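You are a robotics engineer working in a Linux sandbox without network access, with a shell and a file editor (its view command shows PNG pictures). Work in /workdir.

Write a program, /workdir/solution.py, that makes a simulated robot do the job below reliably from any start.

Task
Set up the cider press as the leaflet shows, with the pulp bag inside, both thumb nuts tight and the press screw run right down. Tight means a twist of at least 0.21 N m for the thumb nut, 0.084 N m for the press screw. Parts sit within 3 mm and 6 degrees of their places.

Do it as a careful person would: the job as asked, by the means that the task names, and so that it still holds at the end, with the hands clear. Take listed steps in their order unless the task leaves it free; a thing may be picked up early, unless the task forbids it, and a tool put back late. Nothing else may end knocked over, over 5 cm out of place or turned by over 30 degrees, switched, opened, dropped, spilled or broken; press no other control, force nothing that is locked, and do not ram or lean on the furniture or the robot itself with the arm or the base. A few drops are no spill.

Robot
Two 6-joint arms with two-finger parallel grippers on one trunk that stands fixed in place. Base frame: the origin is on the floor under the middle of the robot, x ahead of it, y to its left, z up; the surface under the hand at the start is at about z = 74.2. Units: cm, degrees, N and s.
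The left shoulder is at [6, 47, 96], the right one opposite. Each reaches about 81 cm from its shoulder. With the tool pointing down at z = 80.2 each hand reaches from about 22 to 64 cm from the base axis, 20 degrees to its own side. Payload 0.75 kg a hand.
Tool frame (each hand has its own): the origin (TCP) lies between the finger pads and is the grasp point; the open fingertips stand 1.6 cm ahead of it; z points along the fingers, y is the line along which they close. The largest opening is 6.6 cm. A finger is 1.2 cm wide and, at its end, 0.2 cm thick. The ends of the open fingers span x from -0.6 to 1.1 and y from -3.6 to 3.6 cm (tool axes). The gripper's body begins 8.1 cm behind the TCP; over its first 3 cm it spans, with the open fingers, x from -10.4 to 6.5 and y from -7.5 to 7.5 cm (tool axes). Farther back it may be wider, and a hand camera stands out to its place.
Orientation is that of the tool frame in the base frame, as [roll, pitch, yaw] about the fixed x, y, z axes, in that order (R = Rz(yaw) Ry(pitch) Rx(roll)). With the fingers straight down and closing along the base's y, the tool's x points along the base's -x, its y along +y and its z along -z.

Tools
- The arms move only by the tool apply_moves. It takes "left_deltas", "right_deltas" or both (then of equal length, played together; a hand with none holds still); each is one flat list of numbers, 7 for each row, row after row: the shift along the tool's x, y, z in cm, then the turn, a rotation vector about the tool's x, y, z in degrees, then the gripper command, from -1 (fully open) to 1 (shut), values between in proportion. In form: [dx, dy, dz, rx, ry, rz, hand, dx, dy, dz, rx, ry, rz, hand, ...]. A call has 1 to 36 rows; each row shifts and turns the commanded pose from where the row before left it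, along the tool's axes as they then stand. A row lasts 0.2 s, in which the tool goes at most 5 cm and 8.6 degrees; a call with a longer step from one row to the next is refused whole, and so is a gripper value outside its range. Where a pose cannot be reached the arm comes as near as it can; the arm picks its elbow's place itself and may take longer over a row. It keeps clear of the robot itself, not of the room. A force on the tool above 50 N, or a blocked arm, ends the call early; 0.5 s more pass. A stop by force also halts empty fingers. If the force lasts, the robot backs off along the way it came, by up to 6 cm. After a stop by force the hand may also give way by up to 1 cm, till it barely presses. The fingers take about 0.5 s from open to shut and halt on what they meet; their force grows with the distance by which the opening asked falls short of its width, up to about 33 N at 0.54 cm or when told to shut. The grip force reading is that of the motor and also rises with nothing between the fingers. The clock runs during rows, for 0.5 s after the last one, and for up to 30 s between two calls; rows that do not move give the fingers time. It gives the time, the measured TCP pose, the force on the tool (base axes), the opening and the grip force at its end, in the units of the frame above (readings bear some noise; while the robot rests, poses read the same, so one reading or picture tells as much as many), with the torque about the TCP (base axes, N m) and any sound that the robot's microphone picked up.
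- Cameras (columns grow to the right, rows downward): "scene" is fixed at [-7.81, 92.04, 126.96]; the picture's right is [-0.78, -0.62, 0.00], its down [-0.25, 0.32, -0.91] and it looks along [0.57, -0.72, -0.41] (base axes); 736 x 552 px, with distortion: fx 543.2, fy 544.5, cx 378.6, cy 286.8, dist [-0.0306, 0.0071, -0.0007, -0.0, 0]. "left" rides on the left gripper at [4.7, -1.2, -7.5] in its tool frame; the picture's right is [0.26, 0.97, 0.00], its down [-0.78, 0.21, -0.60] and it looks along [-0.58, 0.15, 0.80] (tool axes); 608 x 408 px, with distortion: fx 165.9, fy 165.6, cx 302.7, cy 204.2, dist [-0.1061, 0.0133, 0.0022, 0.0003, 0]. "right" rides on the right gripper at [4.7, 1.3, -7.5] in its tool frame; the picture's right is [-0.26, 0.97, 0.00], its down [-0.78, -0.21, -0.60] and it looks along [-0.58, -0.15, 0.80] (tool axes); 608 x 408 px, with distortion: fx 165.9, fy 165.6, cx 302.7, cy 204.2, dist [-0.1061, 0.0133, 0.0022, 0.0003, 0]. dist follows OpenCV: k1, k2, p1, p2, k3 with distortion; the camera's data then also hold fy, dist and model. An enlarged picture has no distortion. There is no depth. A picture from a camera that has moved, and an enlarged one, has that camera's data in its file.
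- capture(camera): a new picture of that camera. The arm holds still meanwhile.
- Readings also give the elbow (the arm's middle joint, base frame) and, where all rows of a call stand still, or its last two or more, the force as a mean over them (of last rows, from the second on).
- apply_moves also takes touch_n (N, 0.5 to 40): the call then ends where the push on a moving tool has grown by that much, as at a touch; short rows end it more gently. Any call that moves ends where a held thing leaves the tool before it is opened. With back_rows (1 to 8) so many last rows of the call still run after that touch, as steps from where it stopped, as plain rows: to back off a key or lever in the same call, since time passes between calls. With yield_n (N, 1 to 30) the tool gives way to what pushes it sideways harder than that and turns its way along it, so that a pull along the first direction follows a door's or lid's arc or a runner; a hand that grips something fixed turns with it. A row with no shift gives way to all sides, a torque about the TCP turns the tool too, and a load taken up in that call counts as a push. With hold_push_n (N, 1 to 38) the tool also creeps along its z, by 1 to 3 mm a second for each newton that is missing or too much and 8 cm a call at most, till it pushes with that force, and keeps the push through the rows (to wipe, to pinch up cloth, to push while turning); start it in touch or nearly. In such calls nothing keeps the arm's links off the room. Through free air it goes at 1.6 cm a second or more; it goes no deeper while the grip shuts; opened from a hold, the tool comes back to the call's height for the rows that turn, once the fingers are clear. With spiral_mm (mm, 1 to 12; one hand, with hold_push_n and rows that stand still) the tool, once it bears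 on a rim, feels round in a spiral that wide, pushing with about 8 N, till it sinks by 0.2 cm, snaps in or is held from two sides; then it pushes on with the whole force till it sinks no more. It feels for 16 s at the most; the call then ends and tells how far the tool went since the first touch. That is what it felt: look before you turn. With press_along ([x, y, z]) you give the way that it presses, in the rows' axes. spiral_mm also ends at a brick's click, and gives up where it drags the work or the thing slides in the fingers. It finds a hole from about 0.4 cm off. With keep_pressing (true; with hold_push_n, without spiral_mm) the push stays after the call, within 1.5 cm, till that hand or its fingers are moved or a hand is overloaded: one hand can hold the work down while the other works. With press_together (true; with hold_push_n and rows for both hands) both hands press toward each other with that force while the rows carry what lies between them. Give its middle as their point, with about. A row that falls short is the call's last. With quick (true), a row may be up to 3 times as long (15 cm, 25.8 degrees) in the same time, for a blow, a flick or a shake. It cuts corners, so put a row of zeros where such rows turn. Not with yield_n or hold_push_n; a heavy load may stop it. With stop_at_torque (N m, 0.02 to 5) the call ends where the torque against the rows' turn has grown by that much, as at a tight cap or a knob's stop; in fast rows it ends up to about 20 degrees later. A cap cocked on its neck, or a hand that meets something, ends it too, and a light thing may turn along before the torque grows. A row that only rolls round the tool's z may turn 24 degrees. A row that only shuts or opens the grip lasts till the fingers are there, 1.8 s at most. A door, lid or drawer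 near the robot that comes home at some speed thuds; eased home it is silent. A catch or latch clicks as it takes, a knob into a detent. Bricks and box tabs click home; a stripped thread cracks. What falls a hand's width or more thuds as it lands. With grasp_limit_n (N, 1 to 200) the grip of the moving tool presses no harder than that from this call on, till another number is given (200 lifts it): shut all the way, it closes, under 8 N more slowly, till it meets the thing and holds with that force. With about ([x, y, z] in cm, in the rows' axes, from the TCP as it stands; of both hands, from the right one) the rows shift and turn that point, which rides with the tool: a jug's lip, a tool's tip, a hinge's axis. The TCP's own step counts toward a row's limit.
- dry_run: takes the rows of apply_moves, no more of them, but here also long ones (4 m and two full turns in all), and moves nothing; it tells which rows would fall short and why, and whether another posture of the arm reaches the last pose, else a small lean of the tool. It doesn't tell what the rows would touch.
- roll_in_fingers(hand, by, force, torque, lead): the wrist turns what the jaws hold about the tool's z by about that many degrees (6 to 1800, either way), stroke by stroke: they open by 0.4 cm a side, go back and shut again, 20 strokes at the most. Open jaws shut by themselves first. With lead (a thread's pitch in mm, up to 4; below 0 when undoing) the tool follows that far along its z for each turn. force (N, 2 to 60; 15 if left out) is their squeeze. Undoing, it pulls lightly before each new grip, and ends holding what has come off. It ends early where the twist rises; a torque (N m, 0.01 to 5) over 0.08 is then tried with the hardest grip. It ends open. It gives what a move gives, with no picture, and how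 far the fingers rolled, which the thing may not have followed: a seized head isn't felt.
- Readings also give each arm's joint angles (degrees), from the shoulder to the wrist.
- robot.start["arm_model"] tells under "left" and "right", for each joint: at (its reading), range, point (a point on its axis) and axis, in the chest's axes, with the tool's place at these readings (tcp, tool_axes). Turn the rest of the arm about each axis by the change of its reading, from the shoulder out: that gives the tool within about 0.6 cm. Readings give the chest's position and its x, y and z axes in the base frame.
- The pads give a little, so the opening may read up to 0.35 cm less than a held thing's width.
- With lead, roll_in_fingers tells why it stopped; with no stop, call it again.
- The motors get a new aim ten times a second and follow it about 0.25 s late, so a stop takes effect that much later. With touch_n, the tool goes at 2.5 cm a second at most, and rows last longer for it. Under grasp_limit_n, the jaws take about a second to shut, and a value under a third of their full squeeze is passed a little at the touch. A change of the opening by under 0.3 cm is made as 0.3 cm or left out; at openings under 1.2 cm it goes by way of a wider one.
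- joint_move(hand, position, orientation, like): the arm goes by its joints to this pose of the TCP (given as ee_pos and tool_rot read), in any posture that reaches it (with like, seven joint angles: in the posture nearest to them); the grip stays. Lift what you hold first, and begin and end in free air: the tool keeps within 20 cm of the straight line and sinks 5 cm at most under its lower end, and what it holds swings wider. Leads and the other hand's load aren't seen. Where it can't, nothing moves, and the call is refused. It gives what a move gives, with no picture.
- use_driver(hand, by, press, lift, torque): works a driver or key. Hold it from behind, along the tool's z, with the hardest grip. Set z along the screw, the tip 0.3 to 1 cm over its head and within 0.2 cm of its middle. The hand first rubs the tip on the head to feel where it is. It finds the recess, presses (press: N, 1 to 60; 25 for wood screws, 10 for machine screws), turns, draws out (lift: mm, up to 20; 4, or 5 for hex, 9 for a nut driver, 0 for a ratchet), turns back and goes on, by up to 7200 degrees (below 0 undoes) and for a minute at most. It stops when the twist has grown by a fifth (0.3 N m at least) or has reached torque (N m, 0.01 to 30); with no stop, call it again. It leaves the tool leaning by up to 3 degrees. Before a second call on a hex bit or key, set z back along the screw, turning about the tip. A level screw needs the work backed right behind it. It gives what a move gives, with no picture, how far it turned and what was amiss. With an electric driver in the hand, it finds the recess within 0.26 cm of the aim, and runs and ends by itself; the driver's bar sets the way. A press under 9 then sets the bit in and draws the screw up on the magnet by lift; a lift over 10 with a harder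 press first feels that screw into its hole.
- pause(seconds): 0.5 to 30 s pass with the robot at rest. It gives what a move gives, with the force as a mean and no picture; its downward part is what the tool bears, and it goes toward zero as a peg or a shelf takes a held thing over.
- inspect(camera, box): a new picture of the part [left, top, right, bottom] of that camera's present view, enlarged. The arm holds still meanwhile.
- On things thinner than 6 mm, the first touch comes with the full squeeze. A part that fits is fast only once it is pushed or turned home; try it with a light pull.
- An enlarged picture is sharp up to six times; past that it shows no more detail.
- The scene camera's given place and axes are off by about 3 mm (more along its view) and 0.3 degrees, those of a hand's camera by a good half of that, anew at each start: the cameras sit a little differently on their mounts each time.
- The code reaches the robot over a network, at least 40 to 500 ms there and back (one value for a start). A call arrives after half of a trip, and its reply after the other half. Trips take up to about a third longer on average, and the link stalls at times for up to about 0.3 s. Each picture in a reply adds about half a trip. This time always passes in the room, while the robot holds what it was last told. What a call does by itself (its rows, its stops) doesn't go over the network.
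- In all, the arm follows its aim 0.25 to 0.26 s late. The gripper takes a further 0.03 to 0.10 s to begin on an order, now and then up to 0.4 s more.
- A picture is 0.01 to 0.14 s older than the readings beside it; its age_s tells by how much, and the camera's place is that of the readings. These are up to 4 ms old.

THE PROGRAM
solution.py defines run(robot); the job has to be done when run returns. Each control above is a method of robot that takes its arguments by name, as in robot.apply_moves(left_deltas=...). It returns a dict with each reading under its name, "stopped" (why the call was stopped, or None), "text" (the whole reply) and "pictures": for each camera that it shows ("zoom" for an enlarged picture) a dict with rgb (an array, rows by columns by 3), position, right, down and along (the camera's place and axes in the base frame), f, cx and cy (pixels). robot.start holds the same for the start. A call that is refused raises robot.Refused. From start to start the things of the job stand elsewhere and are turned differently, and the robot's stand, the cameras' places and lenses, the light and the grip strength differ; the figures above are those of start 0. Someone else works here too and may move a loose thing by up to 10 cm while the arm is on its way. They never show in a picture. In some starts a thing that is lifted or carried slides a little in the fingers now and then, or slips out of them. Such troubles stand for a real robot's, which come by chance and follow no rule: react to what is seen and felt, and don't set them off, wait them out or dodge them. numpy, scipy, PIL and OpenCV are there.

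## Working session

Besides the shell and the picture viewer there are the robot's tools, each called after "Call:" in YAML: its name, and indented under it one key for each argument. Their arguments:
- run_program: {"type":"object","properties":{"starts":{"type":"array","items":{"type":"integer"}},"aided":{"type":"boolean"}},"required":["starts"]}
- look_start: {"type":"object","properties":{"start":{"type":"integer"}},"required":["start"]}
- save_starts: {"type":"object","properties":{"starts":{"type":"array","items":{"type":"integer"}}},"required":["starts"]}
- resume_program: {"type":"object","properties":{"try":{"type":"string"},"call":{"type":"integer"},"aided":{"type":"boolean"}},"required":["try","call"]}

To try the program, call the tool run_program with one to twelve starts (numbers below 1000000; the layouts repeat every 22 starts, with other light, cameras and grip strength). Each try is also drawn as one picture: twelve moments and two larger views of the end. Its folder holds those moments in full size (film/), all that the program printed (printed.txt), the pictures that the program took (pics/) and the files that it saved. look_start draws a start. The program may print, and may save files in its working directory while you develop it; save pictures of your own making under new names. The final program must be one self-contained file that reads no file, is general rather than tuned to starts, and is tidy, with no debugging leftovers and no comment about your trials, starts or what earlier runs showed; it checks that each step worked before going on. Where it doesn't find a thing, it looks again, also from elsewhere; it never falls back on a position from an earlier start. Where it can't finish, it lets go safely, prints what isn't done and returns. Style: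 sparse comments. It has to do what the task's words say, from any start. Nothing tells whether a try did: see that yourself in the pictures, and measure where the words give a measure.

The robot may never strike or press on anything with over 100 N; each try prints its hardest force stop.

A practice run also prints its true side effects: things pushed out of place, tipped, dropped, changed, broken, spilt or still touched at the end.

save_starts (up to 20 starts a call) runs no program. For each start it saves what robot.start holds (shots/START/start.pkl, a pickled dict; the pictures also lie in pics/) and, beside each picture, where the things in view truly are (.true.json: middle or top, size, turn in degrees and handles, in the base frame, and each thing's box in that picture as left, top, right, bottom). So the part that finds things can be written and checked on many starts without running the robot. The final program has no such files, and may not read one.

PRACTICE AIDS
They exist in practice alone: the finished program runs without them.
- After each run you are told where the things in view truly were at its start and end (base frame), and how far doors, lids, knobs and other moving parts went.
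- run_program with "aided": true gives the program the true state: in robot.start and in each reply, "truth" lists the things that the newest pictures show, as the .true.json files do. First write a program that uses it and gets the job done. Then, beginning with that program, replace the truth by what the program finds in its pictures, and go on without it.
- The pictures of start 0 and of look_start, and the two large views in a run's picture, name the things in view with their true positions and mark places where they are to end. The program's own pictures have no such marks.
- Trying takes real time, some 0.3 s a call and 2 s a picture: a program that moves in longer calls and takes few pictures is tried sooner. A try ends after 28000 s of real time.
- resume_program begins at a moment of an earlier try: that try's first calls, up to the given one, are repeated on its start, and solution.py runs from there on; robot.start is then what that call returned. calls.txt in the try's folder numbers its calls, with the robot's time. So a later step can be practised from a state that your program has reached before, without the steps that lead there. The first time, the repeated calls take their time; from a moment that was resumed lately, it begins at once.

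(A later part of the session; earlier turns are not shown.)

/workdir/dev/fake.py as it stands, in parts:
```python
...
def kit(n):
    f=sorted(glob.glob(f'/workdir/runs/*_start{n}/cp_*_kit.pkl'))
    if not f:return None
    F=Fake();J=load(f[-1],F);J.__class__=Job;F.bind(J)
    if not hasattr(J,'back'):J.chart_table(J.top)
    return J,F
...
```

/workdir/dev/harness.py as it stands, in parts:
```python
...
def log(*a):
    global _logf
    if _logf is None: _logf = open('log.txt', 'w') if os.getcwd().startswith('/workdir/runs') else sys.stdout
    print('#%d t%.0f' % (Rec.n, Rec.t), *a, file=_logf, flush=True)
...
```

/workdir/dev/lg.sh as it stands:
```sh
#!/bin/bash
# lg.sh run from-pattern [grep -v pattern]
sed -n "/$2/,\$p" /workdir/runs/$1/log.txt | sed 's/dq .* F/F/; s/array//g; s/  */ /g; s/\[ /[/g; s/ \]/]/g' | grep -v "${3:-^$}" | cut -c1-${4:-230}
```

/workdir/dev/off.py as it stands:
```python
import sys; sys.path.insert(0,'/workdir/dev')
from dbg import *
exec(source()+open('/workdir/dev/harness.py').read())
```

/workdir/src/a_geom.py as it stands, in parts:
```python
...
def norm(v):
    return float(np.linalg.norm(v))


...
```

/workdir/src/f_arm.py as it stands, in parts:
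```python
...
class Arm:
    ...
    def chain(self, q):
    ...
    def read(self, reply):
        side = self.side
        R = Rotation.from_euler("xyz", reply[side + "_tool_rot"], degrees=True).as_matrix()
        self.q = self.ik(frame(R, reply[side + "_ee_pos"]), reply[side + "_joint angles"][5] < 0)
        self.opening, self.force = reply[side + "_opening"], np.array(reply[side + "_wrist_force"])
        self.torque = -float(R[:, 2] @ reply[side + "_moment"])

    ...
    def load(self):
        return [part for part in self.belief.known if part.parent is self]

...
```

Call:
run_program:
  starts: [0,1,3,4,5,9]
  aided: true

```text
start 0: the program ran to its end; ended at 460 s after 264 calls; force stops 0; side effects: none; picture: runs/019_start0/film.png
truly, at the start (base frame, cm): press base middle [60.3, 6.2, 83.4], turned -91.0 degrees; oak stave middle [37.2, -3.8, 80.8], turned -89.0 degrees; oak stave middle [37.3, -9.1, 80.8], turned -89.0 degrees; oak stave middle [37.4, -14.3, 80.8], turned -89.0 degrees; oak stave middle [37.5, -19.6, 80.8], turned -89.0 degrees; oak stave middle [37.7, -24.9, 80.8], turned -89.0 degrees; oak stave middle [44.7, -3.6, 80.8], turned -89.0 degrees; oak stave middle [44.8, -8.9, 80.8], turned -89.0 degrees; oak stave middle [44.9, -14.2, 80.8], turned -89.0 degrees; oak stave middle [45.1, -19.4, 80.8], turned -89.0 degrees; oak stave middle [45.2, -24.7, 80.8], turned -89.0 degrees; top hoop middle [60.3, 52.0, 75.1], turned 32.0 degrees; pulp bag middle [66.6, 29.7, 80.0], turned -49.0 degrees; pressing plate middle [50.4, 32.7, 75.6], turned 7.0 degrees; crossbeam middle [41.3, 33.7, 75.1], turned -88.0 degrees; thumb nut middle [42.4, 10.6, 74.9], turned 137.0 degrees
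truly, at the end (base frame, cm): press base middle [42.4, 19.2, 83.4], turned -81.0 degrees; oak stave middle [37.2, -3.8, 80.8], turned -89.0 degrees; oak stave middle [37.3, -9.1, 80.8], turned -89.0 degrees; oak stave middle [37.4, -14.3, 80.8], turned -89.0 degrees; oak stave middle [37.5, -19.6, 80.8], turned -89.0 degrees; oak stave middle [37.7, -24.9, 80.8], turned -89.0 degrees; oak stave middle [44.7, -3.6, 80.8], turned -89.0 degrees; oak stave middle [44.8, -8.9, 80.8], turned -89.0 degrees; oak stave middle [44.9, -14.2, 80.8], turned -89.0 degrees; oak stave middle [45.1, -19.4, 80.8], turned -89.0 degrees; oak stave middle [45.2, -24.7, 80.8], turned -89.0 degrees; top hoop middle [60.3, 52.0, 75.1], turned 32.0 degrees; pulp bag middle [66.6, 29.7, 80.0], turned -49.0 degrees; pressing plate middle [55.8, 37.2, 75.6], turned 28.0 degrees; crossbeam middle [41.2, 49.6, 75.1], turned 92.0 degrees; thumb nut middle [34.7, 37.6, 74.9], turned 158.0 degrees
TROUBLE tow Trouble('the base does not come within reach')

start 1: the program ran to its end; ended at 207 s after 107 calls; force stops 0; side effects: none; picture: runs/019_start1/film.png
truly, at the start (base frame, cm): press base middle [52.5, 7.9, 82.4], turned -89.0 degrees; oak stave middle [33.3, -12.5, 79.9], turned -98.0 degrees; oak stave middle [32.6, -17.7, 79.9], turned -98.0 degrees; oak stave middle [31.9, -22.8, 79.9], turned -98.0 degrees; oak stave middle [31.2, -28.0, 79.9], turned -98.0 degrees; oak stave middle [30.5, -33.1, 79.9], turned -98.0 degrees; oak stave middle [40.7, -13.5, 79.9], turned -98.0 degrees; oak stave middle [40.0, -18.7, 79.9], turned -98.0 degrees; oak stave middle [39.3, -23.8, 79.9], turned -98.0 degrees; oak stave middle [38.6, -29.0, 79.9], turned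 -98.0 degrees; oak stave middle [37.9, -34.1, 79.9], turned -98.0 degrees; top hoop middle [53.6, 55.7, 74.3], turned 44.0 degrees; pulp bag middle [58.7, 27.2, 79.1], turned -85.0 degrees; pressing plate middle [47.2, 32.5, 74.7], turned 85.0 degrees; crossbeam middle [33.4, 32.3, 74.3], turned 102.0 degrees; thumb nut middle [32.3, 14.9, 74.1], turned -19.0 degrees
truly, at the end (base frame, cm): press base middle [52.5, 7.9, 82.4], turned -89.0 degrees; oak stave middle [33.3, -12.5, 79.9], turned -98.0 degrees; oak stave middle [32.6, -17.7, 79.9], turned -98.0 degrees; oak stave middle [31.9, -22.8, 79.9], turned -98.0 degrees; oak stave middle [31.2, -28.0, 79.9], turned -98.0 degrees; oak stave middle [30.5, -33.1, 79.9], turned -98.0 degrees; oak stave middle [40.7, -13.5, 79.9], turned -98.0 degrees; oak stave middle [40.0, -18.7, 79.9], turned -98.0 degrees; oak stave middle [39.3, -23.8, 79.9], turned -98.0 degrees; oak stave middle [38.6, -29.0, 79.9], turned -98.0 degrees; oak stave middle [37.9, -34.1, 79.9], turned -98.0 degrees; top hoop middle [53.6, 55.7, 74.3], turned 44.0 degrees; pulp bag middle [58.7, 27.2, 79.1], turned -85.0 degrees; pressing plate middle [47.2, 32.5, 74.7], turned 85.0 degrees; crossbeam middle [33.4, 32.3, 74.3], turned 102.0 degrees; thumb nut middle [39.2, 39.0, 74.1], turned 21.0 degrees
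TROUBLE aside Dropped('the nut slipped from the left hand')

start 3: the program ran to its end; ended at 810 s after 490 calls; force stops 0; side effects: none; picture: runs/019_start3/film.png
truly, at the start (base frame, cm): press base middle [54.2, -3.7, 84.6], turned -90.0 degrees; oak stave middle [30.3, -25.0, 81.9], turned -91.0 degrees; oak stave middle [30.2, -30.6, 81.9], turned -91.0 degrees; oak stave middle [30.0, -36.1, 81.9], turned -91.0 degrees; oak stave middle [29.9, -41.7, 81.9], turned -91.0 degrees; oak stave middle [29.7, -47.3, 81.9], turned -91.0 degrees; oak stave middle [38.3, -25.2, 81.9], turned -91.0 degrees; oak stave middle [38.1, -30.8, 81.9], turned -91.0 degrees; oak stave middle [38.0, -36.3, 81.9], turned -91.0 degrees; oak stave middle [37.9, -41.9, 81.9], turned -91.0 degrees; oak stave middle [37.7, -47.5, 81.9], turned -91.0 degrees; top hoop middle [50.4, 35.6, 75.9], turned 144.0 degrees; pulp bag middle [58.9, 18.1, 81.0], turned -170.0 degrees; pressing plate middle [44.5, 19.7, 76.3], turned 173.0 degrees; crossbeam middle [33.9, 24.2, 75.9], turned -86.0 degrees; thumb nut middle [36.7, 4.1, 75.6], turned -29.0 degrees
truly, at the end (base frame, cm): press base middle [38.6, 12.8, 84.6], turned -116.0 degrees; oak stave middle [30.3, -25.0, 81.9], turned -91.0 degrees; oak stave middle [30.2, -30.6, 81.9], turned -91.0 degrees; oak stave middle [30.0, -36.1, 81.9], turned -91.0 degrees; oak stave middle [38.3, -25.2, 81.9], turned -91.0 degrees; oak stave middle [38.1, -30.8, 81.9], turned -91.0 degrees; oak stave middle [38.0, -36.3, 81.9], turned -91.0 degrees; oak stave middle [37.9, -41.9, 81.9], turned -91.0 degrees; oak stave middle [37.7, -47.5, 81.9], turned -91.0 degrees; top hoop middle [50.4, 35.6, 75.9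], turned 144.0 degrees; pulp bag middle [39.5, 12.4, 83.6], turned 158.0 degrees; pressing plate middle [39.4, 12.4, 89.3], turned 138.0 degrees; crossbeam middle [39.4, 12.4, 92.2], turned -116.0 degrees; thumb nut middle [44.4, 22.8, 93.5], turned 139.0 degrees; thumb nut middle [34.3, 2.2, 93.5], turned -97.0 degrees; press screw middle [63.4, -32.5, 76.0], turned -106.0 degrees
TROUBLE screw Dropped('the screw slipped from the right hand')

start 4: the program ran to its end; ended at 451 s after 266 calls; force stops 0; side effects: none; picture: runs/019_start4/film.png
truly, at the start (base frame, cm): press base middle [46.7, -2.8, 84.7], turned -91.0 degrees; oak stave middle [26.7, -26.6, 82.0], turned -85.0 degrees; oak stave middle [27.2, -32.4, 82.0], turned -85.0 degrees; oak stave middle [27.7, -38.1, 82.0], turned -85.0 degrees; oak stave middle [28.2, -43.8, 82.0], turned -85.0 degrees; oak stave middle [28.7, -49.5, 82.0], turned -85.0 degrees; oak stave middle [34.9, -26.0, 82.0], turned -85.0 degrees; oak stave middle [35.4, -31.7, 82.0], turned -85.0 degrees; oak stave middle [35.8, -37.4, 82.0], turned -85.0 degrees; oak stave middle [36.3, -43.1, 82.0], turned -85.0 degrees; oak stave middle [36.8, -48.8, 82.0], turned -85.0 degrees; top hoop middle [46.6, 34.9, 75.8], turned 5.0 degrees; pulp bag middle [59.6, 17.7, 81.1], turned -82.0 degrees; pressing plate middle [45.3, 19.5, 76.3], turned -93.0 degrees; crossbeam middle [33.1, 30.6, 75.8], turned 85.0 degrees; thumb nut middle [31.0, 4.8, 75.5], turned -114.0 degrees
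truly, at the end (base frame, cm): press base middle [35.0, 13.5, 84.7], turned -105.0 degrees; oak stave middle [26.7, -26.6, 82.0], turned -85.0 degrees; oak stave middle [27.2, -32.4, 82.0], turned -85.0 degrees; oak stave middle [27.7, -38.1, 82.0], turned -85.0 degrees; oak stave middle [28.2, -43.8, 82.0], turned -85.0 degrees; oak stave middle [28.7, -49.5, 82.0], turned -85.0 degrees; oak stave middle [34.9, -26.0, 82.0], turned -85.0 degrees; oak stave middle [35.4, -31.7, 82.0], turned -85.0 degrees; oak stave middle [35.8, -37.4, 82.0], turned -85.0 degrees; oak stave middle [36.3, -43.1, 82.0], turned -85.0 degrees; oak stave middle [36.8, -48.8, 82.0], turned -85.0 degrees; top hoop middle [46.6, 34.9, 75.8], turned 5.0 degrees; pulp bag middle [59.6, 17.7, 81.1], turned -82.0 degrees; pressing plate middle [52.6, 50.0, 76.3], turned -53.0 degrees; crossbeam middle [33.6, 39.7, 75.8], turned 85.0 degrees; thumb nut middle [41.5, 46.9, 75.5], turned -54.0 degrees
TROUBLE tow Trouble('the base does not come within reach')

start 5: the program ran to its end; ended at 372 s after 197 calls; force stops 0; side effects: none; picture: runs/019_start5/film.png
truly, at the start (base frame, cm): press base middle [42.0, 2.3, 83.1], turned -95.0 degrees; oak stave middle [26.6, -23.2, 80.4], turned -77.0 degrees; oak stave middle [27.9, -28.6, 80.4], turned -77.0 degrees; oak stave middle [29.1, -34.0, 80.4], turned -77.0 degrees; oak stave middle [30.4, -39.4, 80.4], turned -77.0 degrees; oak stave middle [31.6, -44.7, 80.4], turned -77.0 degrees; oak stave middle [34.3, -21.4, 80.4], turned -77.0 degrees; oak stave middle [35.6, -26.8, 80.4], turned -77.0 degrees; oak stave middle [36.8, -32.2, 80.4], turned -77.0 degrees; oak stave middle [38.1, -37.6, 80.4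], turned -77.0 degrees; oak stave middle [39.3, -43.0, 80.4], turned -77.0 degrees; top hoop middle [44.8, 45.0, 74.4], turned -153.0 degrees; pulp bag middle [54.1, 25.0, 79.6], turned -54.0 degrees; pressing plate middle [39.8, 23.9, 74.9], turned -113.0 degrees; crossbeam middle [28.0, 36.8, 74.4], turned 92.0 degrees; thumb nut middle [27.8, 9.9, 74.2], turned -16.0 degrees
truly, at the end (base frame, cm): press base middle [34.7, 11.5, 83.1], turned -96.0 degrees; oak stave middle [26.6, -23.2, 80.4], turned -77.0 degrees; oak stave middle [27.9, -28.6, 80.4], turned -77.0 degrees; oak stave middle [29.1, -34.0, 80.4], turned -77.0 degrees; oak stave middle [30.4, -39.4, 80.4], turned -77.0 degrees; oak stave middle [31.6, -44.7, 80.4], turned -77.0 degrees; oak stave middle [34.3, -21.4, 80.4], turned -77.0 degrees; oak stave middle [35.6, -26.8, 80.4], turned -77.0 degrees; oak stave middle [36.8, -32.2, 80.4], turned -77.0 degrees; oak stave middle [38.1, -37.6, 80.4], turned -77.0 degrees; oak stave middle [39.3, -43.0, 80.4], turned -77.0 degrees; top hoop middle [44.8, 45.0, 74.4], turned -153.0 degrees; pulp bag middle [35.6, 11.3, 82.1], turned -86.0 degrees; pressing plate middle [42.1, 29.6, 74.9], turned -77.0 degrees; crossbeam middle [28.0, 36.8, 74.4], turned 92.0 degrees; thumb nut middle [34.1, 38.1, 74.2], turned 4.0 degrees
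TROUBLE plate Dropped('the plate slipped from the left hand')

start 9: the program ran to its end; ended at 219 s after 120 calls; force stops 0; side effects: none; picture: runs/019_start9/film.png
truly, at the start (base frame, cm): press base middle [49.8, -1.4, 82.5], turned 92.0 degrees; oak stave middle [36.9, -26.0, 79.9], turned -100.0 degrees; oak stave middle [35.9, -31.2, 79.9], turned -100.0 degrees; oak stave middle [35.0, -36.4, 79.9], turned -100.0 degrees; oak stave middle [34.0, -41.6, 79.9], turned -100.0 degrees; oak stave middle [33.1, -46.8, 79.9], turned -100.0 degrees; oak stave middle [44.3, -27.4, 79.9], turned -100.0 degrees; oak stave middle [43.3, -32.6, 79.9], turned -100.0 degrees; oak stave middle [42.4, -37.8, 79.9], turned -100.0 degrees; oak stave middle [41.5, -43.0, 79.9], turned -100.0 degrees; oak stave middle [40.5, -48.2, 79.9], turned -100.0 degrees; top hoop middle [56.1, 41.1, 74.2], turned 13.0 degrees; pulp bag middle [55.5, 21.8, 79.1], turned -63.0 degrees; pressing plate middle [43.1, 24.7, 74.6], turned 96.0 degrees; crossbeam middle [29.9, 30.6, 74.2], turned -104.0 degrees; thumb nut middle [43.7, 15.3, 74.0], turned -44.0 degrees
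truly, at the end (base frame, cm): press base middle [49.8, -1.4, 82.5], turned 92.0 degrees; oak stave middle [36.9, -26.0, 79.9], turned -100.0 degrees; oak stave middle [35.9, -31.2, 79.9], turned -100.0 degrees; oak stave middle [35.0, -36.4, 79.9], turned -100.0 degrees; oak stave middle [34.0, -41.6, 79.9], turned -100.0 degrees; oak stave middle [33.1, -46.8, 79.9], turned -100.0 degrees; oak stave middle [44.3, -27.4, 79.9], turned -100.0 degrees; oak stave middle [43.3, -32.6, 79.9], turned -100.0 degrees; oak stave middle [42.4, -37.8, 79.9], turned -100.0 degrees; oak stave middle [41.5, -43.0, 79.9], turned -100.0 degrees; oak stave middle [40.5, -48.2, 79.9], turned -100.0 degrees; top hoop middle [56.1, 41.1, 74.2], turned 13.0 degrees; pulp bag middle [55.5, 21.8, 79.1], turned -63.0 degrees; pressing plate middle [43.1, 24.7, 74.6], turned 96.0 degrees; crossbeam middle [29.9, 30.6, 74.2], turned -104.0 degrees; thumb nut middle [44.1, 38.9, 74.0], turned -64.0 degrees
TROUBLE aside Dropped('the nut slipped from the left hand')
```

```bash
cd /workdir && for s in 1 9 5 3; do echo == $s; dev/lg.sh 019_start$s 'STAGE kit' '^  \|^Trace\|^$' 220 | tail -9; done
```

```text
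== 1
 return self.follow(path, **options)
 ~~~~~~~~~~~^^^^^^^^^^^^^^^^^
 File "solution.py", line 1882, in _follow
 r = _fol(s, path, free, **o)
 File "solution.py", line 808, in follow
 reply = self.call("apply_moves", **{self.side + "_deltas": rows[k:k + 7 * 36]}, **options)
 File "solution.py", line 766, in call
 raise Dropped(f"the {part.name} slipped from the {arm.side} hand")
<run_path>.Dropped: the nut slipped from the left hand
== 9
 if arm.follow(best[1]):
 ~~~~~~~~~~^^^^^^^^^
 File "solution.py", line 1882, in _follow
 r = _fol(s, path, free, **o)
 File "solution.py", line 808, in follow
 reply = self.call("apply_moves", **{self.side + "_deltas": rows[k:k + 7 * 36]}, **options)
 File "solution.py", line 766, in call
 raise Dropped(f"the {part.name} slipped from the {arm.side} hand")
<run_path>.Dropped: the nut slipped from the left hand
== 5
 if arm.follow(best[1]):
 ~~~~~~~~~~^^^^^^^^^
 File "solution.py", line 1882, in _follow
 r = _fol(s, path, free, **o)
 File "solution.py", line 808, in follow
 reply = self.call("apply_moves", **{self.side + "_deltas": rows[k:k + 7 * 36]}, **options)
 File "solution.py", line 766, in call
 raise Dropped(f"the {part.name} slipped from the {arm.side} hand")
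<run_path>.Dropped: the plate slipped from the left hand
== 3
 if arm.follow(best[1]):
 ~~~~~~~~~~^^^^^^^^^
 File "solution.py", line 1882, in _follow
 r = _fol(s, path, free, **o)
 File "solution.py", line 808, in follow
 reply = self.call("apply_moves", **{self.side + "_deltas": rows[k:k + 7 * 36]}, **options)
 File "solution.py", line 766, in call
 raise Dropped(f"the {part.name} slipped from the {arm.side} hand")
<run_path>.Dropped: the screw slipped from the right hand
```

```bash
cd /workdir && for s in 0 4; do echo == $s; dev/lg.sh 019_start$s 'STAGE aside' '^  \|^Trace\|^$' 180 | grep -v "mv \| ob \|close_in\|lower\|seated"; done; grep -h " ! " runs/019*/log.txt | cut -d' ' -f3- | sed 's/[-0-9.]\+/N/g' | sort | uniq -c | cut -c1-250
```

```text
== 0
#122 t213 STAGE aside
#122 t213 tow -129 22 [44.6 20.42 74.3] 90 [('left', 'beam', ([40., 50.])), ('left', 'plate', ([55., 38.]))]
#130 t227 grip beam 2.8 2.8228797026299777
#151 t263 grip plate 4.28 4.13957623898393
#173 t298 rim 0.59
#174 t301 ! apply_moves stopped in row 10 (left hand): the held thing left the tool; the commanded pose is now the measured one
#174 t301 towed [-8.76 7.11 0.] [-1.5 -0.1 0.3] 0.0 [1.44 -0.03 -0.27 0.02]
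#181 t312 base at [57.45 9.82 74.28] -85.92861419503336 -90.31098848359706 15.129609938966752
#181 t312 tow -129 18 [43.51 19.55 74.26] 90 []
#189 t330 rim 0.56
#190 t333 ! apply_moves stopped in row 11 (left hand): the held thing left the tool; the commanded pose is now the measured one
#190 t333 towed [-5.5 3.92 0.] [0.1 -1.2 -0.2] 0.0 [1.4 0.08 0.08 -0.03]
#197 t344 base at [53.71 12.5 74.25] -82.79812711360718 -85.92860714010611 11.12569518116024
#197 t344 tow -129 14 [42.66 19.35 74.25] 90 []
#205 t360 rim 0.59
#206 t364 ! apply_moves stopped in row 11 (left hand): the held thing left the tool; the commanded pose is now the measured one
#206 t364 towed [-2.75 1.65 0.] [-0.4 0.7 -1.] 0.0 [1.42 0.25 0.16 0.25]
#213 t374 base at [50.49 14.59 74.26] -80.0306782649059 -82.79812590238758 7.817746286473067
#213 t374 tow -129 10 [43.09 19.59 74.25] 90 []
#221 t389 rim 0.56
#222 t392 ! apply_moves stopped in row 9 (left hand): the held thing left the tool; the commanded pose is now the measured one
#222 t392 towed [-0.33 0.4 0.] [2. -1.1 1.] 0.0 [0.7 1.04 1.08 0.19]
#229 t402 base at [47.41 16.66 74.24] -80.3248316192856 -85.10409152035164 4.285539685728978
#229 t402 tow -129 7 [42.46 19.97 74.24] 90 []
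#237 t417 rim 0.59
#238 t419 towed [-2.85 2.39 0.] [25.9 -20.1 -3.2] 0.34 [-0.63 4.34 5.98 1.83]
#239 t421 ! apply_moves stopped in row 3 (left hand): the held thing left the tool; the commanded pose is now the measured one
#239 t421 towed [2.06 -1.75 0.] [1.1 -0.8 1.3] 0.0 [0.53 1.23 1.72 0.14]
#246 t431 base at [44.18 18.83 74.24] -80.25310807112507 -84.08472972048604 0.6641212894543003
#246 t431 tow -129 3 [42.52 19.9 74.23] 90 []
#254 t445 rim 0.56
#255 t446 towed [-1.69 1.39 0.] [18.7 -14. -1.4] 0.48 [-0.06 2.25 3.34 2.63]
#256 t447 towed [-0.87 0.74 0.] [20.2 -17.5 -1.] 0.45 [-0.16 3.29 5. 3.12]
#257 t449 towed [0.06 0.02 0.] [20.8 -17.5 -5.5] 0.42 [-0.27 3.42 5.25 3.19]
#264 t459 base at [42.55 20.09 74.23] -80.17862178562095 -81.70607034081496 -1.2565627444545342
#264 t459 TROUBLE Trouble('the base does not come within reach') Traceback (most recent call last):
 File "solution.py", line 1908, in run
 f(J); log('STAGE', name); dump(J, 'cp_%04d_%s.pkl' % (Rec.n, name))
 ~^^^
 File "solution.py", line 1925, in <lambda>
 STAGES=[('kit',lambda J:(J.calibrate(),J.find_kit())),('aside',lambda J:[J.lay_aside(n) for n in sorted(J.nuts,key=lambda n:-n.point()[1])]),('tow',lambda J:J.tow(J.lack))]
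 ~~~~~^^^^^^^^
 File "solution.py", line 1677, in tow
 raise Trouble("the base does not come within reach")
<run_path>.Trouble: the base does not come within reach
== 4
#122 t210 STAGE aside
#122 t210 tow -129 21 [35.77 12.07 74.65] 90 [('left', 'beam', ([34., 39.])), ('left', 'plate', ([53., 49.]))]
#131 t228 grip beam 3.04 3.069167938339717
#152 t255 grip plate 4.58 4.5003450698089225
#175 t292 rim 0.6
#176 t294 ! apply_moves stopped in row 9 (left hand): the held thing left the tool; the commanded pose is now the measured one
#176 t294 towed [-5.49 9.83 0.] [-0.6 1.1 -0.5] 0.0 [1.52 -0.01 -0.15 -5.78]
#183 t304 base at [45.68 -1.36 74.61] -94.02368748482725 -106.82679951542967 16.33830182457794
#183 t304 tow -129 18 [36.16 12.28 74.63] 90 []
#191 t322 rim 0.6
#192 t325 ! apply_moves stopped in row 10 (left hand): the held thing left the tool; the commanded pose is now the measured one
#192 t325 towed [-3.47 6.86 0.] [-0.5 1.4 1.2] 0.0 [1.41 0.33 -0.24 -4.43]
#199 t335 base at [43.64 1.11 74.62] -97.18866808813023 -108.17248901461569 12.948711590221578
#199 t335 tow -129 15 [36.31 12.63 74.64] 90 []
#207 t352 rim 0.62
#208 t355 ! apply_moves stopped in row 11 (left hand): the held thing left the tool; the commanded pose is now the measured one
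#208 t355 towed [-1.55 3.72 0.] [0.1 0.6 0.] 0.0 [1.38 0.06 -0.03 -2.45]
#215 t365 base at [41.37 4.11 74.64] -100.39639447798575 -109.91289937317696 8.975013530364919
#215 t365 tow -129 11 [36.46 12.48 74.64] 90 []
#223 t380 rim 0.6
#224 t383 ! apply_moves stopped in row 10 (left hand): the held thing left the tool; the commanded pose is now the measured one
#224 t383 towed [-0. 0.44 0.] [2.1 -1.5 -1.7] 0.0 [1.28 0.27 -0.3 -0.71]
#231 t393 base at [39.66 6.53 74.65] -103.1012097995469 -110.67041089404664 5.840563235529217
#231 t393 tow -129 8 [35.85 12.32 74.63] 90 []
#239 t409 rim 0.6
#240 t411 towed [-1.64 3.89 0.] [18.9 -29.3 3.2] 0.31 [-1.18 6.51 5.25 2.21]
#241 t412 ! apply_moves stopped in row 3 (left hand): the held thing left the tool; the commanded pose is now the measured one
#241 t412 towed [1.33 -3.29 0.] [1.2 -1.9 -1.] 0.0 [1.29 0.38 0.12 -0.2]
#248 t422 base at [37.71 9.35 74.64] -103.61676945394099 -107.08402857188456 2.5654076002909036
#248 t422 tow -129 5 [35.83 12.69 74.63] 90 []
#256 t437 rim 0.6
#257 t438 towed [-0.88 3.01 0.] [12.1 -22.2 -0.1] 0.44 [-0.26 4.61 3.74 1.43]
#258 t439 towed [-0.3 1.32 0.] [11.4 -25.3 5.5] 0.36 [-0.74 5.88 4.86 2.92]
#259 t441 towed [0.09 0.17 0.] [10. -26.8 5.2] 0.34 [-0.84 5.64 4.69 3.59]
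#266 t451 base at [35.82 12.72 74.64] -105.95936845707296 -108.60631990102208 -1.3407114330760805
#266 t451 TROUBLE Trouble('the base does not come within reach') Traceback (most recent call last):
 File "solution.py", line 1908, in run
 f(J); log('STAGE', name); dump(J, 'cp_%04d_%s.pkl' % (Rec.n, name))
 ~^^^
 File "solution.py", line 1925, in <lambda>
 STAGES=[('kit',lambda J:(J.calibrate(),J.find_kit())),('aside',lambda J:[J.lay_aside(n) for n in sorted(J.nuts,key=lambda n:-n.point()[1])]),('tow',lambda J:J.tow(J.lack))]
 ~~~~~^^^^^^^^
 File "solution.py", line 1677, in tow
 raise Trouble("the base does not come within reach")
<run_path>.Trouble: the base does not come within reach
     13   ! apply_moves stopped in row N (left hand): the held thing left the tool; the commanded pose is now the measured one
      2   ! apply_moves stopped in row N (left hand): the torque grew by the amount asked; the commanded pose is now the measured one
      1   ! apply_moves stopped in row N (right hand): the held thing left the tool; the commanded pose is now the measured one
```

```bash
cd /workdir && cat > dev/lg.sh <<'E'
#!/bin/bash
# lg.sh run from-pattern [grep -v pattern] [width]
sed -n "/$2/,\$p" /workdir/runs/$1/log.txt | grep '^#' | sed 's/dq .* F/F/; s/array//g; s/  */ /g; s/\[ /[/g; s/ \]/]/g; s/\([0-9]\.[0-9][0-9][0-9]\)[0-9]*/\1/g; s/; the commanded pose is now the measured one//; s/Traceback.*//' | grep -v "${3:-^$}" | cut -c1-${4:-230}
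E
for s in 1 9 5 3; do echo == $s; dev/lg.sh 019_start$s 'STAGE kit' '^$' 200 | tail -7; done; grep "towed\| rim \| tow " runs/01[1-7]*start[04]/log.txt | sed 's/  */ /g' | cut -c1-150; grep -l "held thing left" runs/*/log.txt
```

```text
== 1
#104 t202 mv l 3 [32.46 1.61 75.47] err [-0.09 0.12 -0.] F [0. -1. 0.] 
#104 t202 close_in [0.09 -0.12 0.] [-0.25 -0.07 0.11]
#105 t203 mv l 2 [32.56 1.41 75.54] err [0.02 -0.08 0.06] F [-2. 2. 1.] 
#105 t203 close_in [-0.02 0.08 -0.06] [0. 0.09 0.01]
#106 t205 grip nut 2.67 2.750
#107 t207 ! apply_moves stopped in row 6 (left hand): the held thing left the tool
#107 t207 TROUBLE Dropped('the nut slipped from the left hand') 
== 9
#116 t212 mv l 4 [31.54 -1.39 75.93] err [0.07 -0.04 -0.02] F [-2. 3. 0.] 
#117 t214 mv l 3 [31.53 -1.39 75.34] err [0.07 -0.04 -0.01] F [1. -1. 1.] 
#117 t214 close_in [-0.08 0.04 0.01] [0.28 0.36 0.28]
#118 t215 grip nut 2.74 2.804
#119 t217 mv l 5 [31.35 -1.28 77.87] err [-0.17 0.11 -0.43] F [0. 0. -3.] 
#120 t219 ! apply_moves stopped in row 7 (left hand): the held thing left the tool
#120 t219 TROUBLE Dropped('the nut slipped from the left hand') 
== 5
#193 t365 mv l 4 [42.14 30.94 77.03] err [-0.01 -0.07 -0.] F [1. -1. 0.] 
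#194 t366 mv l 3 [42.2 31.07 76.48] err [0.05 0.06 0.05] F [0. -0. 0.] 
#194 t366 close_in [-0.06 -0.07 -0.05] [-0.1 0.27 0.03]
#195 t367 grip plate 4.48 4.329
#196 t369 mv l 5 [41.86 31.11 79.17] err [-0.33 0.05 -0.29] F [0. -0. -6.] 
#197 t372 ! apply_moves stopped in row 5 (left hand): the held thing left the tool
#197 t372 TROUBLE Dropped('the plate slipped from the left hand') 
== 3
#486 t804 close_in [0.03 0.19 0.23] [0.16 -0.06 0.13]
#487 t806 mv r 2 [59.07 -31.97 76.99] err [-0.07 -0.01 0.12] F [-0. -0. -2.] 
#487 t806 close_in [0.08 0.01 -0.12] [0.23 -0.33 0.16]
#488 t807 grip screw 0.82 0.751
#489 t809 mv r 6 [57.53 -31.93 79.26] err [-0.4 -0. -0.76] F [5. 2. -4.] 
#490 t810 ! apply_moves stopped in row 1 (right hand): the held thing left the tool
#490 t810 TROUBLE Dropped('the screw slipped from the right hand') 
runs/013_start0/log.txt:#71 t130 tow -1 28 [44.23 14.93 74.24] -15 [('left', 'beam', array([38., 41.])), ('left', 'nut', array([35., 5.])), ('left', '
runs/013_start0/log.txt:#153 t250 towed [48.52 17.83 0. ] [33.93 17.95 0. ] [-0.2 0.8 -0.1]
runs/013_start0/log.txt:#159 t261 tow -1 15 [46.18 17.2 74.3 ] -45 [('left', 'beam', array([38., 45.])), ('left', 'nut', array([33., 28.]))]
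runs/013_start0/log.txt:#215 t347 tow -1 15 [46.16 17.23 74.31] -45 []
runs/013_start0/log.txt:#227 t376 tow -1 15 [46.17 17.22 74.3 ] -45 []
runs/013_start0/log.txt:#239 t403 tow -1 15 [46.18 17.21 74.3 ] -45 []
runs/013_start0/log.txt:#251 t431 tow -1 15 [46.19 17.22 74.3 ] -45 []
runs/013_start0/log.txt:#263 t459 tow -1 15 [46.19 17.21 74.3 ] -45 []
runs/013_start0/log.txt:#275 t487 tow -1 15 [46.19 17.22 74.3 ] -45 []
runs/013_start0/log.txt
runs/014_start11/log.txt
runs/014_start2/log.txt
runs/014_start6/log.txt
runs/019_start0/log.txt
runs/019_start1/log.txt
runs/019_start3/log.txt
runs/019_start4/log.txt
runs/019_start5/log.txt
runs/019_start9/log.txt
```

```bash
cd /workdir && for s in 1 9 5 3; do grep -B22 -A8 "held thing left" runs/019_start$s/replies.txt | grep "^#\|time\|ee_pos\|opening\|grasp_f\|stopped\|sound\|heard" | grep -v "$( [ $s = 3 ] && echo left_ || echo right_ )" | tr '\n' ' ' | cut -c1-600; echo; done; grep "held thing left" runs/014*/log.txt | cut -c1-120; dev/lg.sh 019_start3 'STAGE plate' 'mv \|close_in' 250 | head -80
```

```text
#107 apply_moves real 191 cpu 22 rss 288 {'left_deltas': 6} time: 207.0 left_ee_pos: [32.87, 0.73, 78.03] left_opening: 0.0 left_grasp_force: 25.9 stopped in row 6 (left hand): the held thing left the tool; the commanded pose is now the measured one 

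#120 apply_moves real 208 cpu 24 rss 285 {'left_deltas': 27} time: 219.0 left_ee_pos: [31.65, -2.03, 85.42] left_opening: 0.0 left_grasp_force: 25.8 stopped in row 7 (left hand): the held thing left the tool; the commanded pose is now the measured one 

#197 apply_moves real 355 cpu 32 rss 271 {'left_deltas': 25} time: 371.9 left_ee_pos: [42.84, 30.9, 90.83] left_opening: 0.0 left_grasp_force: 25.3 stopped in row 5 (left hand): the held thing left the tool; the commanded pose is now the measured one 

#490 apply_moves real 901 cpu 47 rss 287 {'right_deltas': 4} time: 809.9 right_ee_pos: [58.11, -31.51, 80.28] right_opening: 0.0 right_grasp_force: 23.9 stopped in row 1 (right hand): the held thing left the tool; the commanded pose is now the measured one 

runs/014_start11/log.txt:#103 t184   ! apply_moves stopped in row 13 (left hand): the held thing left the tool; the comm
runs/014_start11/log.txt:#103 t184 mv l 21 [33.77 13.65 78.18] err [ 7.57 -4.49 -0.06] dq [ -8.92 -30.25  59.43  -0.21 -
runs/014_start11/log.txt:#122 t217   ! apply_moves stopped in row 10 (left hand): the held thing left the tool; the comm
runs/014_start11/log.txt:#122 t217 mv l 13 [29.05 16.01 78.41] err [ 2.96 -1.48  0.16] dq [ -7.57 -16.13  31.35  -0.28 -
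runs/014_start2/log.txt:#103 t186   ! apply_moves stopped in row 13 (left hand): the held thing left the tool; the comma
runs/014_start2/log.txt:#103 t186 mv l 13 [36.87 23.78 78.24] err [ 0.83 -0.37  0.18] dq [ -4.33 -18.16  35.72   0.96 -1
runs/014_start6/log.txt:#126 t230   ! apply_moves stopped in row 10 (left hand): the held thing left the tool; the comma
runs/014_start6/log.txt:#126 t230 mv l 15 [39.25 15.07 77.77] err [ 3.64 -4.58  0.07] dq [  2.13 -24.2   47.92  -0.04 -2
runs/014_start6/log.txt:#170 t306   ! apply_moves stopped in row 8 (left hand): the held thing left the tool; the comman
runs/014_start6/log.txt:#170 t306 mv l 10 [34.94 15.54 77.72] err [ 1.69 -1.58 -0.05] dq [ -1.07 -14.55  29.03  -0.38 -1
runs/014_start6/log.txt:#189 t340   ! apply_moves stopped in row 8 (left hand): the held thing left the tool; the comman
runs/014_start6/log.txt:#189 t340 mv l 8 [33.61 18.66 77.89] err [ 0.46 -0.41  0.12] dq [ -1.89 -10.86  21.53   0.13 -10
runs/014_start6/log.txt:#209 t379   ! apply_moves stopped in row 3 (left hand): the held thing left the tool; the comman
runs/014_start6/log.txt:#209 t379 mv l 3 [34.11 22.51 78.08] err [0.09 0.   0.3 ] dq [ 2.63 -1.49  5.49  0.68 -0.18 -0.5
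#264 t420 STAGE plate
#266 t427 ob 91 l f196 beam 0.99 [0.02 -0.04 -0. -0.14 0.04 0.] TE[-0.72 -0.37 -0.1] tilt 0/0
#269 t430 ob 92 l f184 beam 0.99 [-0. -0.01 -0.02 -0.2 0.1 0.01] TE[-0.71 -0.36 -0.09] tilt 0/0
#272 t434 grip beam 2.96 2.993
#275 t442 ob 93 l f174 beam 0.97 [-0.08 -0.05 0.01 0.16 0.82 -0.23] TE[-0.63 -0.37 -0.03] tilt 1/1 base 1.00 [-0.01 0.07 -0.04 -0.02 -0.09 0.1] TE[-0.73 -0.3 -0.24] tilt 0/0
#278 t445 ob 94 l f173 beam 0.97 [-0.01 0. -0. 0.13 0.32 -0.] TE[-0.71 -0.34 -0.09] tilt 1/0 base 0.99 [0.02 -0.03 -0.01 -0.06 -0.09 0.06] TE[-0.75 -0.29 -0.26] tilt 0/0
#286 t454 lower beam 0 2.020 2.788 [-0.1 0.12 -0. 0.18 0.19 -0.05] [-0.1 -0.8 -1.2]
#288 t458 seated beam 0.090 [-0.16 0.22 -0. 0.26 0.38 0.29] [-1.1 -0.2 10.]
#291 t462 ob 95 l f194 beam 0.97 [0.19 -0.14 0.11 0.17 0.22 0.24] TE[-0.72 -0.25 -0.01] tilt 0/0 base 0.98 [0.06 -0.01 0.05 0.06 0.05 0.08] TE[-0.7 -0.32 -0.22] tilt 0/0
#291 t462 mounted beam True 0.090 [0.06 0.15 0.06] [0.02 0.2 57.3]
#291 t462 STAGE beam
#293 t470 ob 96 l f919 nut 0.98 [-0.07 0.02 -0.02 0.02 0.37 -0.02] TE[-4.81 5.74 0.1] tilt 0/0
#296 t472 ob 97 l f905 nut 0.99 [-0. 0. -0.01 -0.06 0.15 -0.01] TE[-4.81 5.75 0.1] tilt 0/1
#299 t476 grip nut 2.89 2.970
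#302 t484 ob 98 l f699 nut 0.98 [0.01 0.11 -0.02 -0.24 0.14 -0.22] base 1.00 [-0.05 -0.16 0.03 -0.19 0.1 -0.12] TE[-0.71 -0.37 -0.21] tilt 0/0 beam 0.98 [-0.04 -0.16 -0.03 -0.08 0.16 0.1] TE[-0.75 -0.35 -0.08] tilt 0/0
#305 t487 ob 99 l f724 nut 0.96 [0. 0. -0. -0.12 -0.14 -0.32] base 0.98 [-0.01 -0.03 0.04 -0.06 -0.01 -0.12] TE[-0.72 -0.37 -0.19] tilt 0/0 beam 1.00 [-0.02 -0.02 0.02 -0.05 -0.04 0.] TE[-0.76 -0.35 -0.09] tilt 0/0
#308 t492 lower nut 0 0.195 0.6 [-0.05 0.02 -0. 0.37 0.32 -0.05] [1.9 -4.5 0.2]
#312 t499 rim 0.762 [-1.3 1.8 10.6]
#314 t500 ob 100 l f680 nut 0.97 [-0.01 -0.04 -0.02 -0.29 0.32 -0.17] base 0.99 [-0.02 0.02 0.04 -0.02 0.06 -0.19] TE[-0.71 -0.35 -0.16] tilt 0/0 beam 0.96 [-0.02 0.02 0.03 0.1 0.28 -0.18] TE[-0.66 -0.44 -0.07] tilt 0/0
#317 t504 ob 101 l f732 nut 0.96 [0. -0. 0. -0.02 -0.08 -0.06] base 0.99 [-0.01 -0.04 0.02 -0.13 0.02 -0.] TE[-0.71 -0.33 -0.15] tilt 0/0 beam 0.99 [-0.01 -0.01 -0. -0.07 -0.04 0.04] TE[-0.66 -0.42 -0.08] tilt 0/0
#320 t508 lower nut 1 0.101 0.6 [-0.02 0.08 -0. 0.6 0.24 0.1] [2.6 -5.4 0.5]
#320 t508 seated nut 0.101 [-0.02 0.08 -0. 0.6 0.24 0.1] [2.6 -5.4 0.5]
#321 t514 stroke nut 0 False 154.515 -0.011 2.86 [1.7 -1.9 1.6] [33.82 1.78 95.44]
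#322 t515 pull 0.200 [0.7 -1.9 -7.6]
#326 t521 ob 102 l f842 nut 0.98 [-0.13 -0.07 -0.3 0.08 0.14 -0.42] beam 0.93 [-0.08 -0.04 0.04 0.09 0.24 -0.5] TE[-0.59 -0.45 -0.05] tilt 0/1 base 0.89 [-0.12 -0.02 0.01 0.14 0.15 -0.42] TE[-0.64 -0.37 -0.15] tilt 0/0
#326 t521 height [11.14 0.03 18.07] 0.001
#330 t527 grip nut 2.89 2.976
#332 t534 stroke nut 1 False 154.614 0.028 2.92 [0.1 -0.1 1.4] [33.77 1.8 95.48]
#335 t538 ob 103 l f810 nut 0.98 [-0.1 0.02 -0.04 0.23 0.13 -0.39] beam 0.94 [-0.06 0.01 0.03 0.13 0.14 -0.41] TE[-0.61 -0.45 -0.03] tilt 0/1 base 0.84 [-0.09 0.04 0.02 0.13 0.15 -0.39] TE[-0.65 -0.38 -0.14] tilt 0/0
#335 t538 height [11.11 0.02 17.91] 0.009
#338 t543 grip nut 2.89 2.976
#340 t550 stroke nut 2 False 154.750 -0.009 2.92 [0.3 -0.3 0.7] [33.73 1.86 95.29]
#343 t554 ob 104 l f827 nut 0.96 [-0.09 0. -0.01 0.09 0.38 -0.42] beam 0.92 [-0.04 -0.02 0.03 0.07 0.11 -0.43] TE[-0.62 -0.46 -0.02] tilt 0/1 base 0.85 [-0.07 -0.01 0.03 0.05 0.13 -0.42] TE[-0.66 -0.38 -0.14] tilt 0/0
#343 t554 height [11.12 0.01 17.77] 0.029
#346 t558 grip nut 2.82 2.976
#348 t565 stroke nut 3 False 154.529 0.028 2.86 [-0.1 0.2 0.4] [33.74 1.83 95.44]
#351 t569 ob 105 l f820 nut 0.97 [-0.09 -0.01 -0.02 -0.01 0.07 -0.28] beam 0.93 [-0.04 -0.02 0.03 0.02 0.06 -0.31] TE[-0.63 -0.46 -0.01] tilt 0/1 base 0.83 [-0.07 -0.02 0.03 0.02 0.1 -0.28] TE[-0.66 -0.39 -0.13] tilt 0/0
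#351 t569 height [11.12 0.01 17.68] 0.030
#355 t575 grip nut 2.86 2.976
#357 t582 stroke nut 4 False 154.693 0.019 2.89 [0.7 -0.4 5.7] [33.72 1.8 94.92]
#360 t586 ob 106 l f792 nut 0.97 [-0.08 0. 0.06 0.33 -0.35 -0.23] beam 0.92 [-0.04 -0.01 0.02 0.06 0.1 -0.22] TE[-0.63 -0.46 -0.01] tilt 0/1 base 0.81 [-0.07 -0. 0.01 0.04 0.11 -0.23] TE[-0.57 -0.39 -0.13] tilt 0/0
#360 t586 height [11.11 0. 17.58] 0.000
#363 t591 grip nut 2.89 2.976
#365 t598 stroke nut 5 False 154.820 0.017 2.92 [2.2 -3.3 -0.2] [33.63 1.82 94.98]
#368 t603 ob 107 l f841 nut 1.00 [-0.07 -0.02 -0.02 0.07 0.15 -0.27] beam 0.95 [-0.03 -0.02 0.05 0.03 0.07 -0.29] TE[-0.64 -0.46 0.] tilt 0/1 base 0.88 [-0.05 -0.02 0.06 0.01 0.11 -0.27] TE[-0.57 -0.4 -0.12] tilt 0/0
#368 t603 height [11.12 0.01 17.48] 0.050
#371 t607 grip nut 2.82 2.975
#373 t614 stroke nut 6 False 155.018 -0.004 2.86 [1.2 -3.4 3.7] [33.66 1.87 94.96]
#376 t619 ob 108 l f811 nut 0.97 [-0.06 0.01 -0.03 0.16 0.13 -0.2] beam 0.97 [-0.03 0.01 0.03 0.07 0.06 -0.22] TE[-0.64 -0.46 0.] tilt 0/1 base 1.00 [-0.05 0.02 0.03 0.05 0.08 -0.2] TE[-0.57 -0.39 -0.11] tilt 0/0
#376 t619 height [11.12 0.01 17.38] 0.049
#379 t624 grip nut 2.86 2.975
#381 t626 ! apply_moves stopped in row 4 (left hand): the torque grew by the amount asked
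#381 t626 stroke nut 7 True -127.690 -0.349 2.86 [-1.3 3.2 2.1] [33.75 1.96 94.86]
#383 t628 probe 2.100 -127.791 0.010
#384 t629 probe 3.647 -127.337 0.218
#385 t630 probe 3.860 -126.440 0.256
#386 t630 probe 4.376 -126.138 0.309
#387 t631 probe 4.780 -126.042 0.339
#388 t632 probe 4.845 -125.606 0.349
#389 t633 probe 4.882 -125.143 0.397
#392 t636 STAGE nut0
#394 t642 ob 109 l f936 nut 0.96 [-0.07 -0. 0.02 -0.02 0.33 0.03] TE[-0.69 -0.32 0.14] tilt 0/1
#397 t645 ob 110 l f893 nut 0.99 [-0.02 0.01 0. -0.02 0.25 0.01] TE[-0.68 -0.32 0.15] tilt 0/0
#400 t649 grip nut 2.89 2.975
#403 t659 ob 111 l f674 nut 0.96 [-0.02 0.06 -0.05 0.38 0.24 0.16] TE[-0.62 -0.46 0.12] tilt 1/1 base 0.96 [0.1 0.11 -0.01 0.09 -0.06 0.07] TE[-0.54 -0.34 -0.1] tilt 0/0 beam 0.97 [0.08 0.09 -0. 0.11 -0.05 0.08] TE[-0.61 -0.4 0.03] tilt 0/1
#406 t662 ob 112 l f739 nut 0.95 [-0.01 0. -0.02 -0.23 0.06 0.17] TE[-0.64 -0.47 0.03] tilt 0/0 base 1.00 [-0.02 0. -0.02 -0.01 0.04 0.06] TE[-0.54 -0.33 -0.1] tilt 0/0 beam 0.95 [-0. 0.01 -0.02 -0.03 0.02 0.05] TE[-0.6 -0.4 0.01] tilt 0/1
#410 t668 lower nut 0 0.128 0.6 [-0. 0.03 0. -0.02 0.06 0.16] [-2.9 1.7 12.2]
#410 t668 seated nut 0.128 [-0. 0.03 0. -0.02 0.06 0.16] [-2.9 1.7 12.2]
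#411 t673 stroke nut 0 False 154.792 0.018 2.92 [0.2 -1. 3.2] [43.82 22.38 95.34]
#412 t675 pull 0.073 [2.8 -0.3 -11.3]
#416 t681 ob 113 l f818 nut 0.93 [-0.05 0.04 -0.07 0.55 -0.29 0.08] TE[-0.61 -0.4 -0.] tilt 0/0 beam 1.00 [-0.03 0.07 -0.08 0.14 0.1 0.12] TE[-0.6 -0.38 -0.] tilt 0/1 base 0.57 [-0.06 0.11 -0.09 0.15 0.13 0.09] TE[-0.54 -0.43 -0.12] tilt 0/0
#416 t681 height [-11.08 -0. 18.11] 0.022
#419 t685 grip nut 2.89 2.979
#421 t692 stroke nut 1 False 154.746 -0.002 2.92 [-1.6 2. 7.1] [43.72 22.41 95.49]
#424 t697 ob 114 l f827 nut 0.92 [-0.03 -0.01 -0.02 -0.1 0.25 0.04] TE[-0.6 -0.4 -0.04] tilt 0/0 beam 1.00 [0.01 0.03 -0.08 0.05 0.08 0.06] TE[-0.59 -0.37 -0.02] tilt 0/1 base 0.59 [-0.02 0.04 -0.09 0.06 0.08 0.04] TE[-0.53 -0.33 -0.15] tilt 0/0
#424 t697 height [-11.06 -0.01 18.] 0.020
#427 t701 grip nut 2.82 2.981
#429 t707 stroke nut 2 False 154.592 0.007 2.86 [-1. -0.7 2.2] [43.77 22.43 95.33]
#432 t712 ob 115 l f820 nut 0.96 [-0.04 -0.01 0.09 -0.02 -0.28 0.2] TE[-0.7 -0.38 -0.08] tilt 0/0 beam 1.00 [0.02 0. -0.01 0.01 0.02 0.2] TE[-0.58 -0.37 -0.03] tilt 0/1 base 0.49 [0.01 0. -0.01 0.02 0.03 0.2] TE[-0.52 -0.33 -0.15] tilt 0/0
#432 t712 height [-11.08 -0.01 17.87] 0.000
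```

```bash
cd /workdir && export OMP_NUM_THREADS=1 OPENBLAS_NUM_THREADS=1; cat > tmp/t6.py <<'E'
exec(open('/workdir/dev/fake.py').read())
J,F=kit(0);a=J.left
X=[];Y=[];W=[]
for f in glob.glob('/workdir/runs/01[5-9]*/moves.pkl'):
    h=open(f,'rb')
    while 1:
        try:m=pickle.load(h)
        except Exception:break
        if m['side']!='left' or m['free'] or norm(m['F'])<8:continue
        T,p,hg=a.chain(m['q']);tau=(np.cross(T[:3,3]+1.0*T[:3,2]-p,-m['F'])*hg).sum(1)/100
        d=m['path'][-1]+a.SAG+m['way']*m['play']-m['q']
        X.append(tau);Y.append(d);W.append(norm(m['F'][:2])>12)
X,Y,W=map(np.array,(X,Y,W));print(len(X),W.sum())
for j in range(6):
  for sel in (W,~W):
    A=np.c_[X[sel,j],np.ones(sel.sum())];c=np.linalg.lstsq(A,Y[sel,j],rcond=None)[0];print(j,c,'res',np.std(A@c-Y[sel,j]).round(2),'range',X[sel,j].min().round(1),X[sel,j].max().round(1),'ratio',((X[sel,j]@Y[sel,j])/(X[sel,j]@X[sel,j])).round(2))
E
python3 tmp/t6.py; dev/lg.sh 019_start0 'grip plate' '^$' 200 | sed -n '24,42p'
```

```text
98 26
0 [0.91 0.07] res 0.33 range -2.9 4.1 ratio 0.91
0 [0.32 0.03] res 0.19 range -1.3 1.4 ratio 0.31
1 [ 0.23 -0.76] res 0.4 range -3.0 11.8 ratio 0.11
1 [ 0.14 -0.06] res 0.46 range -5.1 16.0 ratio 0.13
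2 [ 0.3  -0.66] res 0.75 range 2.8 15.4 ratio 0.23
2 [0.12 0.35] res 0.39 range -2.7 10.1 ratio 0.21
3 [ 1.   -0.02] res 0.51 range -0.9 1.3 ratio 1.0
3 [0.27 0.03] res 0.27 range -0.6 0.7 ratio 0.29
4 [ 0.54 -0.56] res 0.51 range -1.9 7.3 ratio 0.42
4 [ 0.41 -0.35] res 0.27 range -2.4 2.0 ratio 0.57
5 [ 0.   -0.57] res 0.92 range -0.0 0.0 ratio 415805296460347.1
5 [-0.    0.02] res 0.34 range -0.0 0.0 ratio 244139230096677.3
#170 t294 mv l 3 [54.04 12.74 79.91] err [-0.08 -0.01 -0.26] F [1. -1. 1.] 
#170 t294 close_in [0.08 0.01 0.26] [-0.23 0.04 0.03]
#171 t295 mv l 3 [54.07 12.55 79.23] err [-0.04 -0.2 0.25] F [0. -1. 1.] 
#172 t297 mv l 4 [54.17 12.82 78.35] err [0.05 0.07 -0.02] F [-1. 0. 1.] 
#172 t297 close_in [-0.05 -0.07 0.02] [0.09 -0.07 -0.22]
#173 t298 rim 0.59
#174 t301 ! apply_moves stopped in row 10 (left hand): the held thing left the tool
#174 t301 mv l 21 [46.55 18.89 77.03] err [8.76 -7.11 -0.03] F [-2. -0. 0.] stopped in row 10 (left hand): the held thing left the tool
#174 t301 towed [-8.76 7.11 0.] [-1.5 -0.1 0.3] 0.0 [1.44 -0.03 -0.27 0.02]
#175 t302 mv l 1 [46.56 18.89 77.03] err [0. 0. 0.] F [-1. 0. -1.] 
#177 t306 mv l 6 [46.44 18.93 80.65] err [-0.16 0.07 -0.37] F [-0. 0. -2.] 
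#178 t308 mv l 8 [46.53 19.19 95.6] err [0.1 0.26 -0.05] F [0. -0. -2.] 
#179 t312 mv l 16 [43.42 22.5 109.55] err [-0.17 -0.09 -0.01] F [2. -2. 0.] 
#180 t312 ob 76 l f247 base 0.10 [0. 0. 0. 0. 0. 0.]
#180 t312 ob 77 l f247 base 0.09 [0. 0. 0. 0. 0. 0.]
#180 t312 ob 78 l f247 base 0.08 [0. 0. 0. 0. 0. 0.]
#180 t312 ob 79 l f247 base 0.07 [0. 0. 0. 0. 0. 0.]
#180 t312 ob 80 l f247 base 0.12 [0. 0. 0. 0. 0. 0.]
#180 t312 ob 81 l f247 base 0.14 [0. 0. 0. 0. 0. 0.]
```

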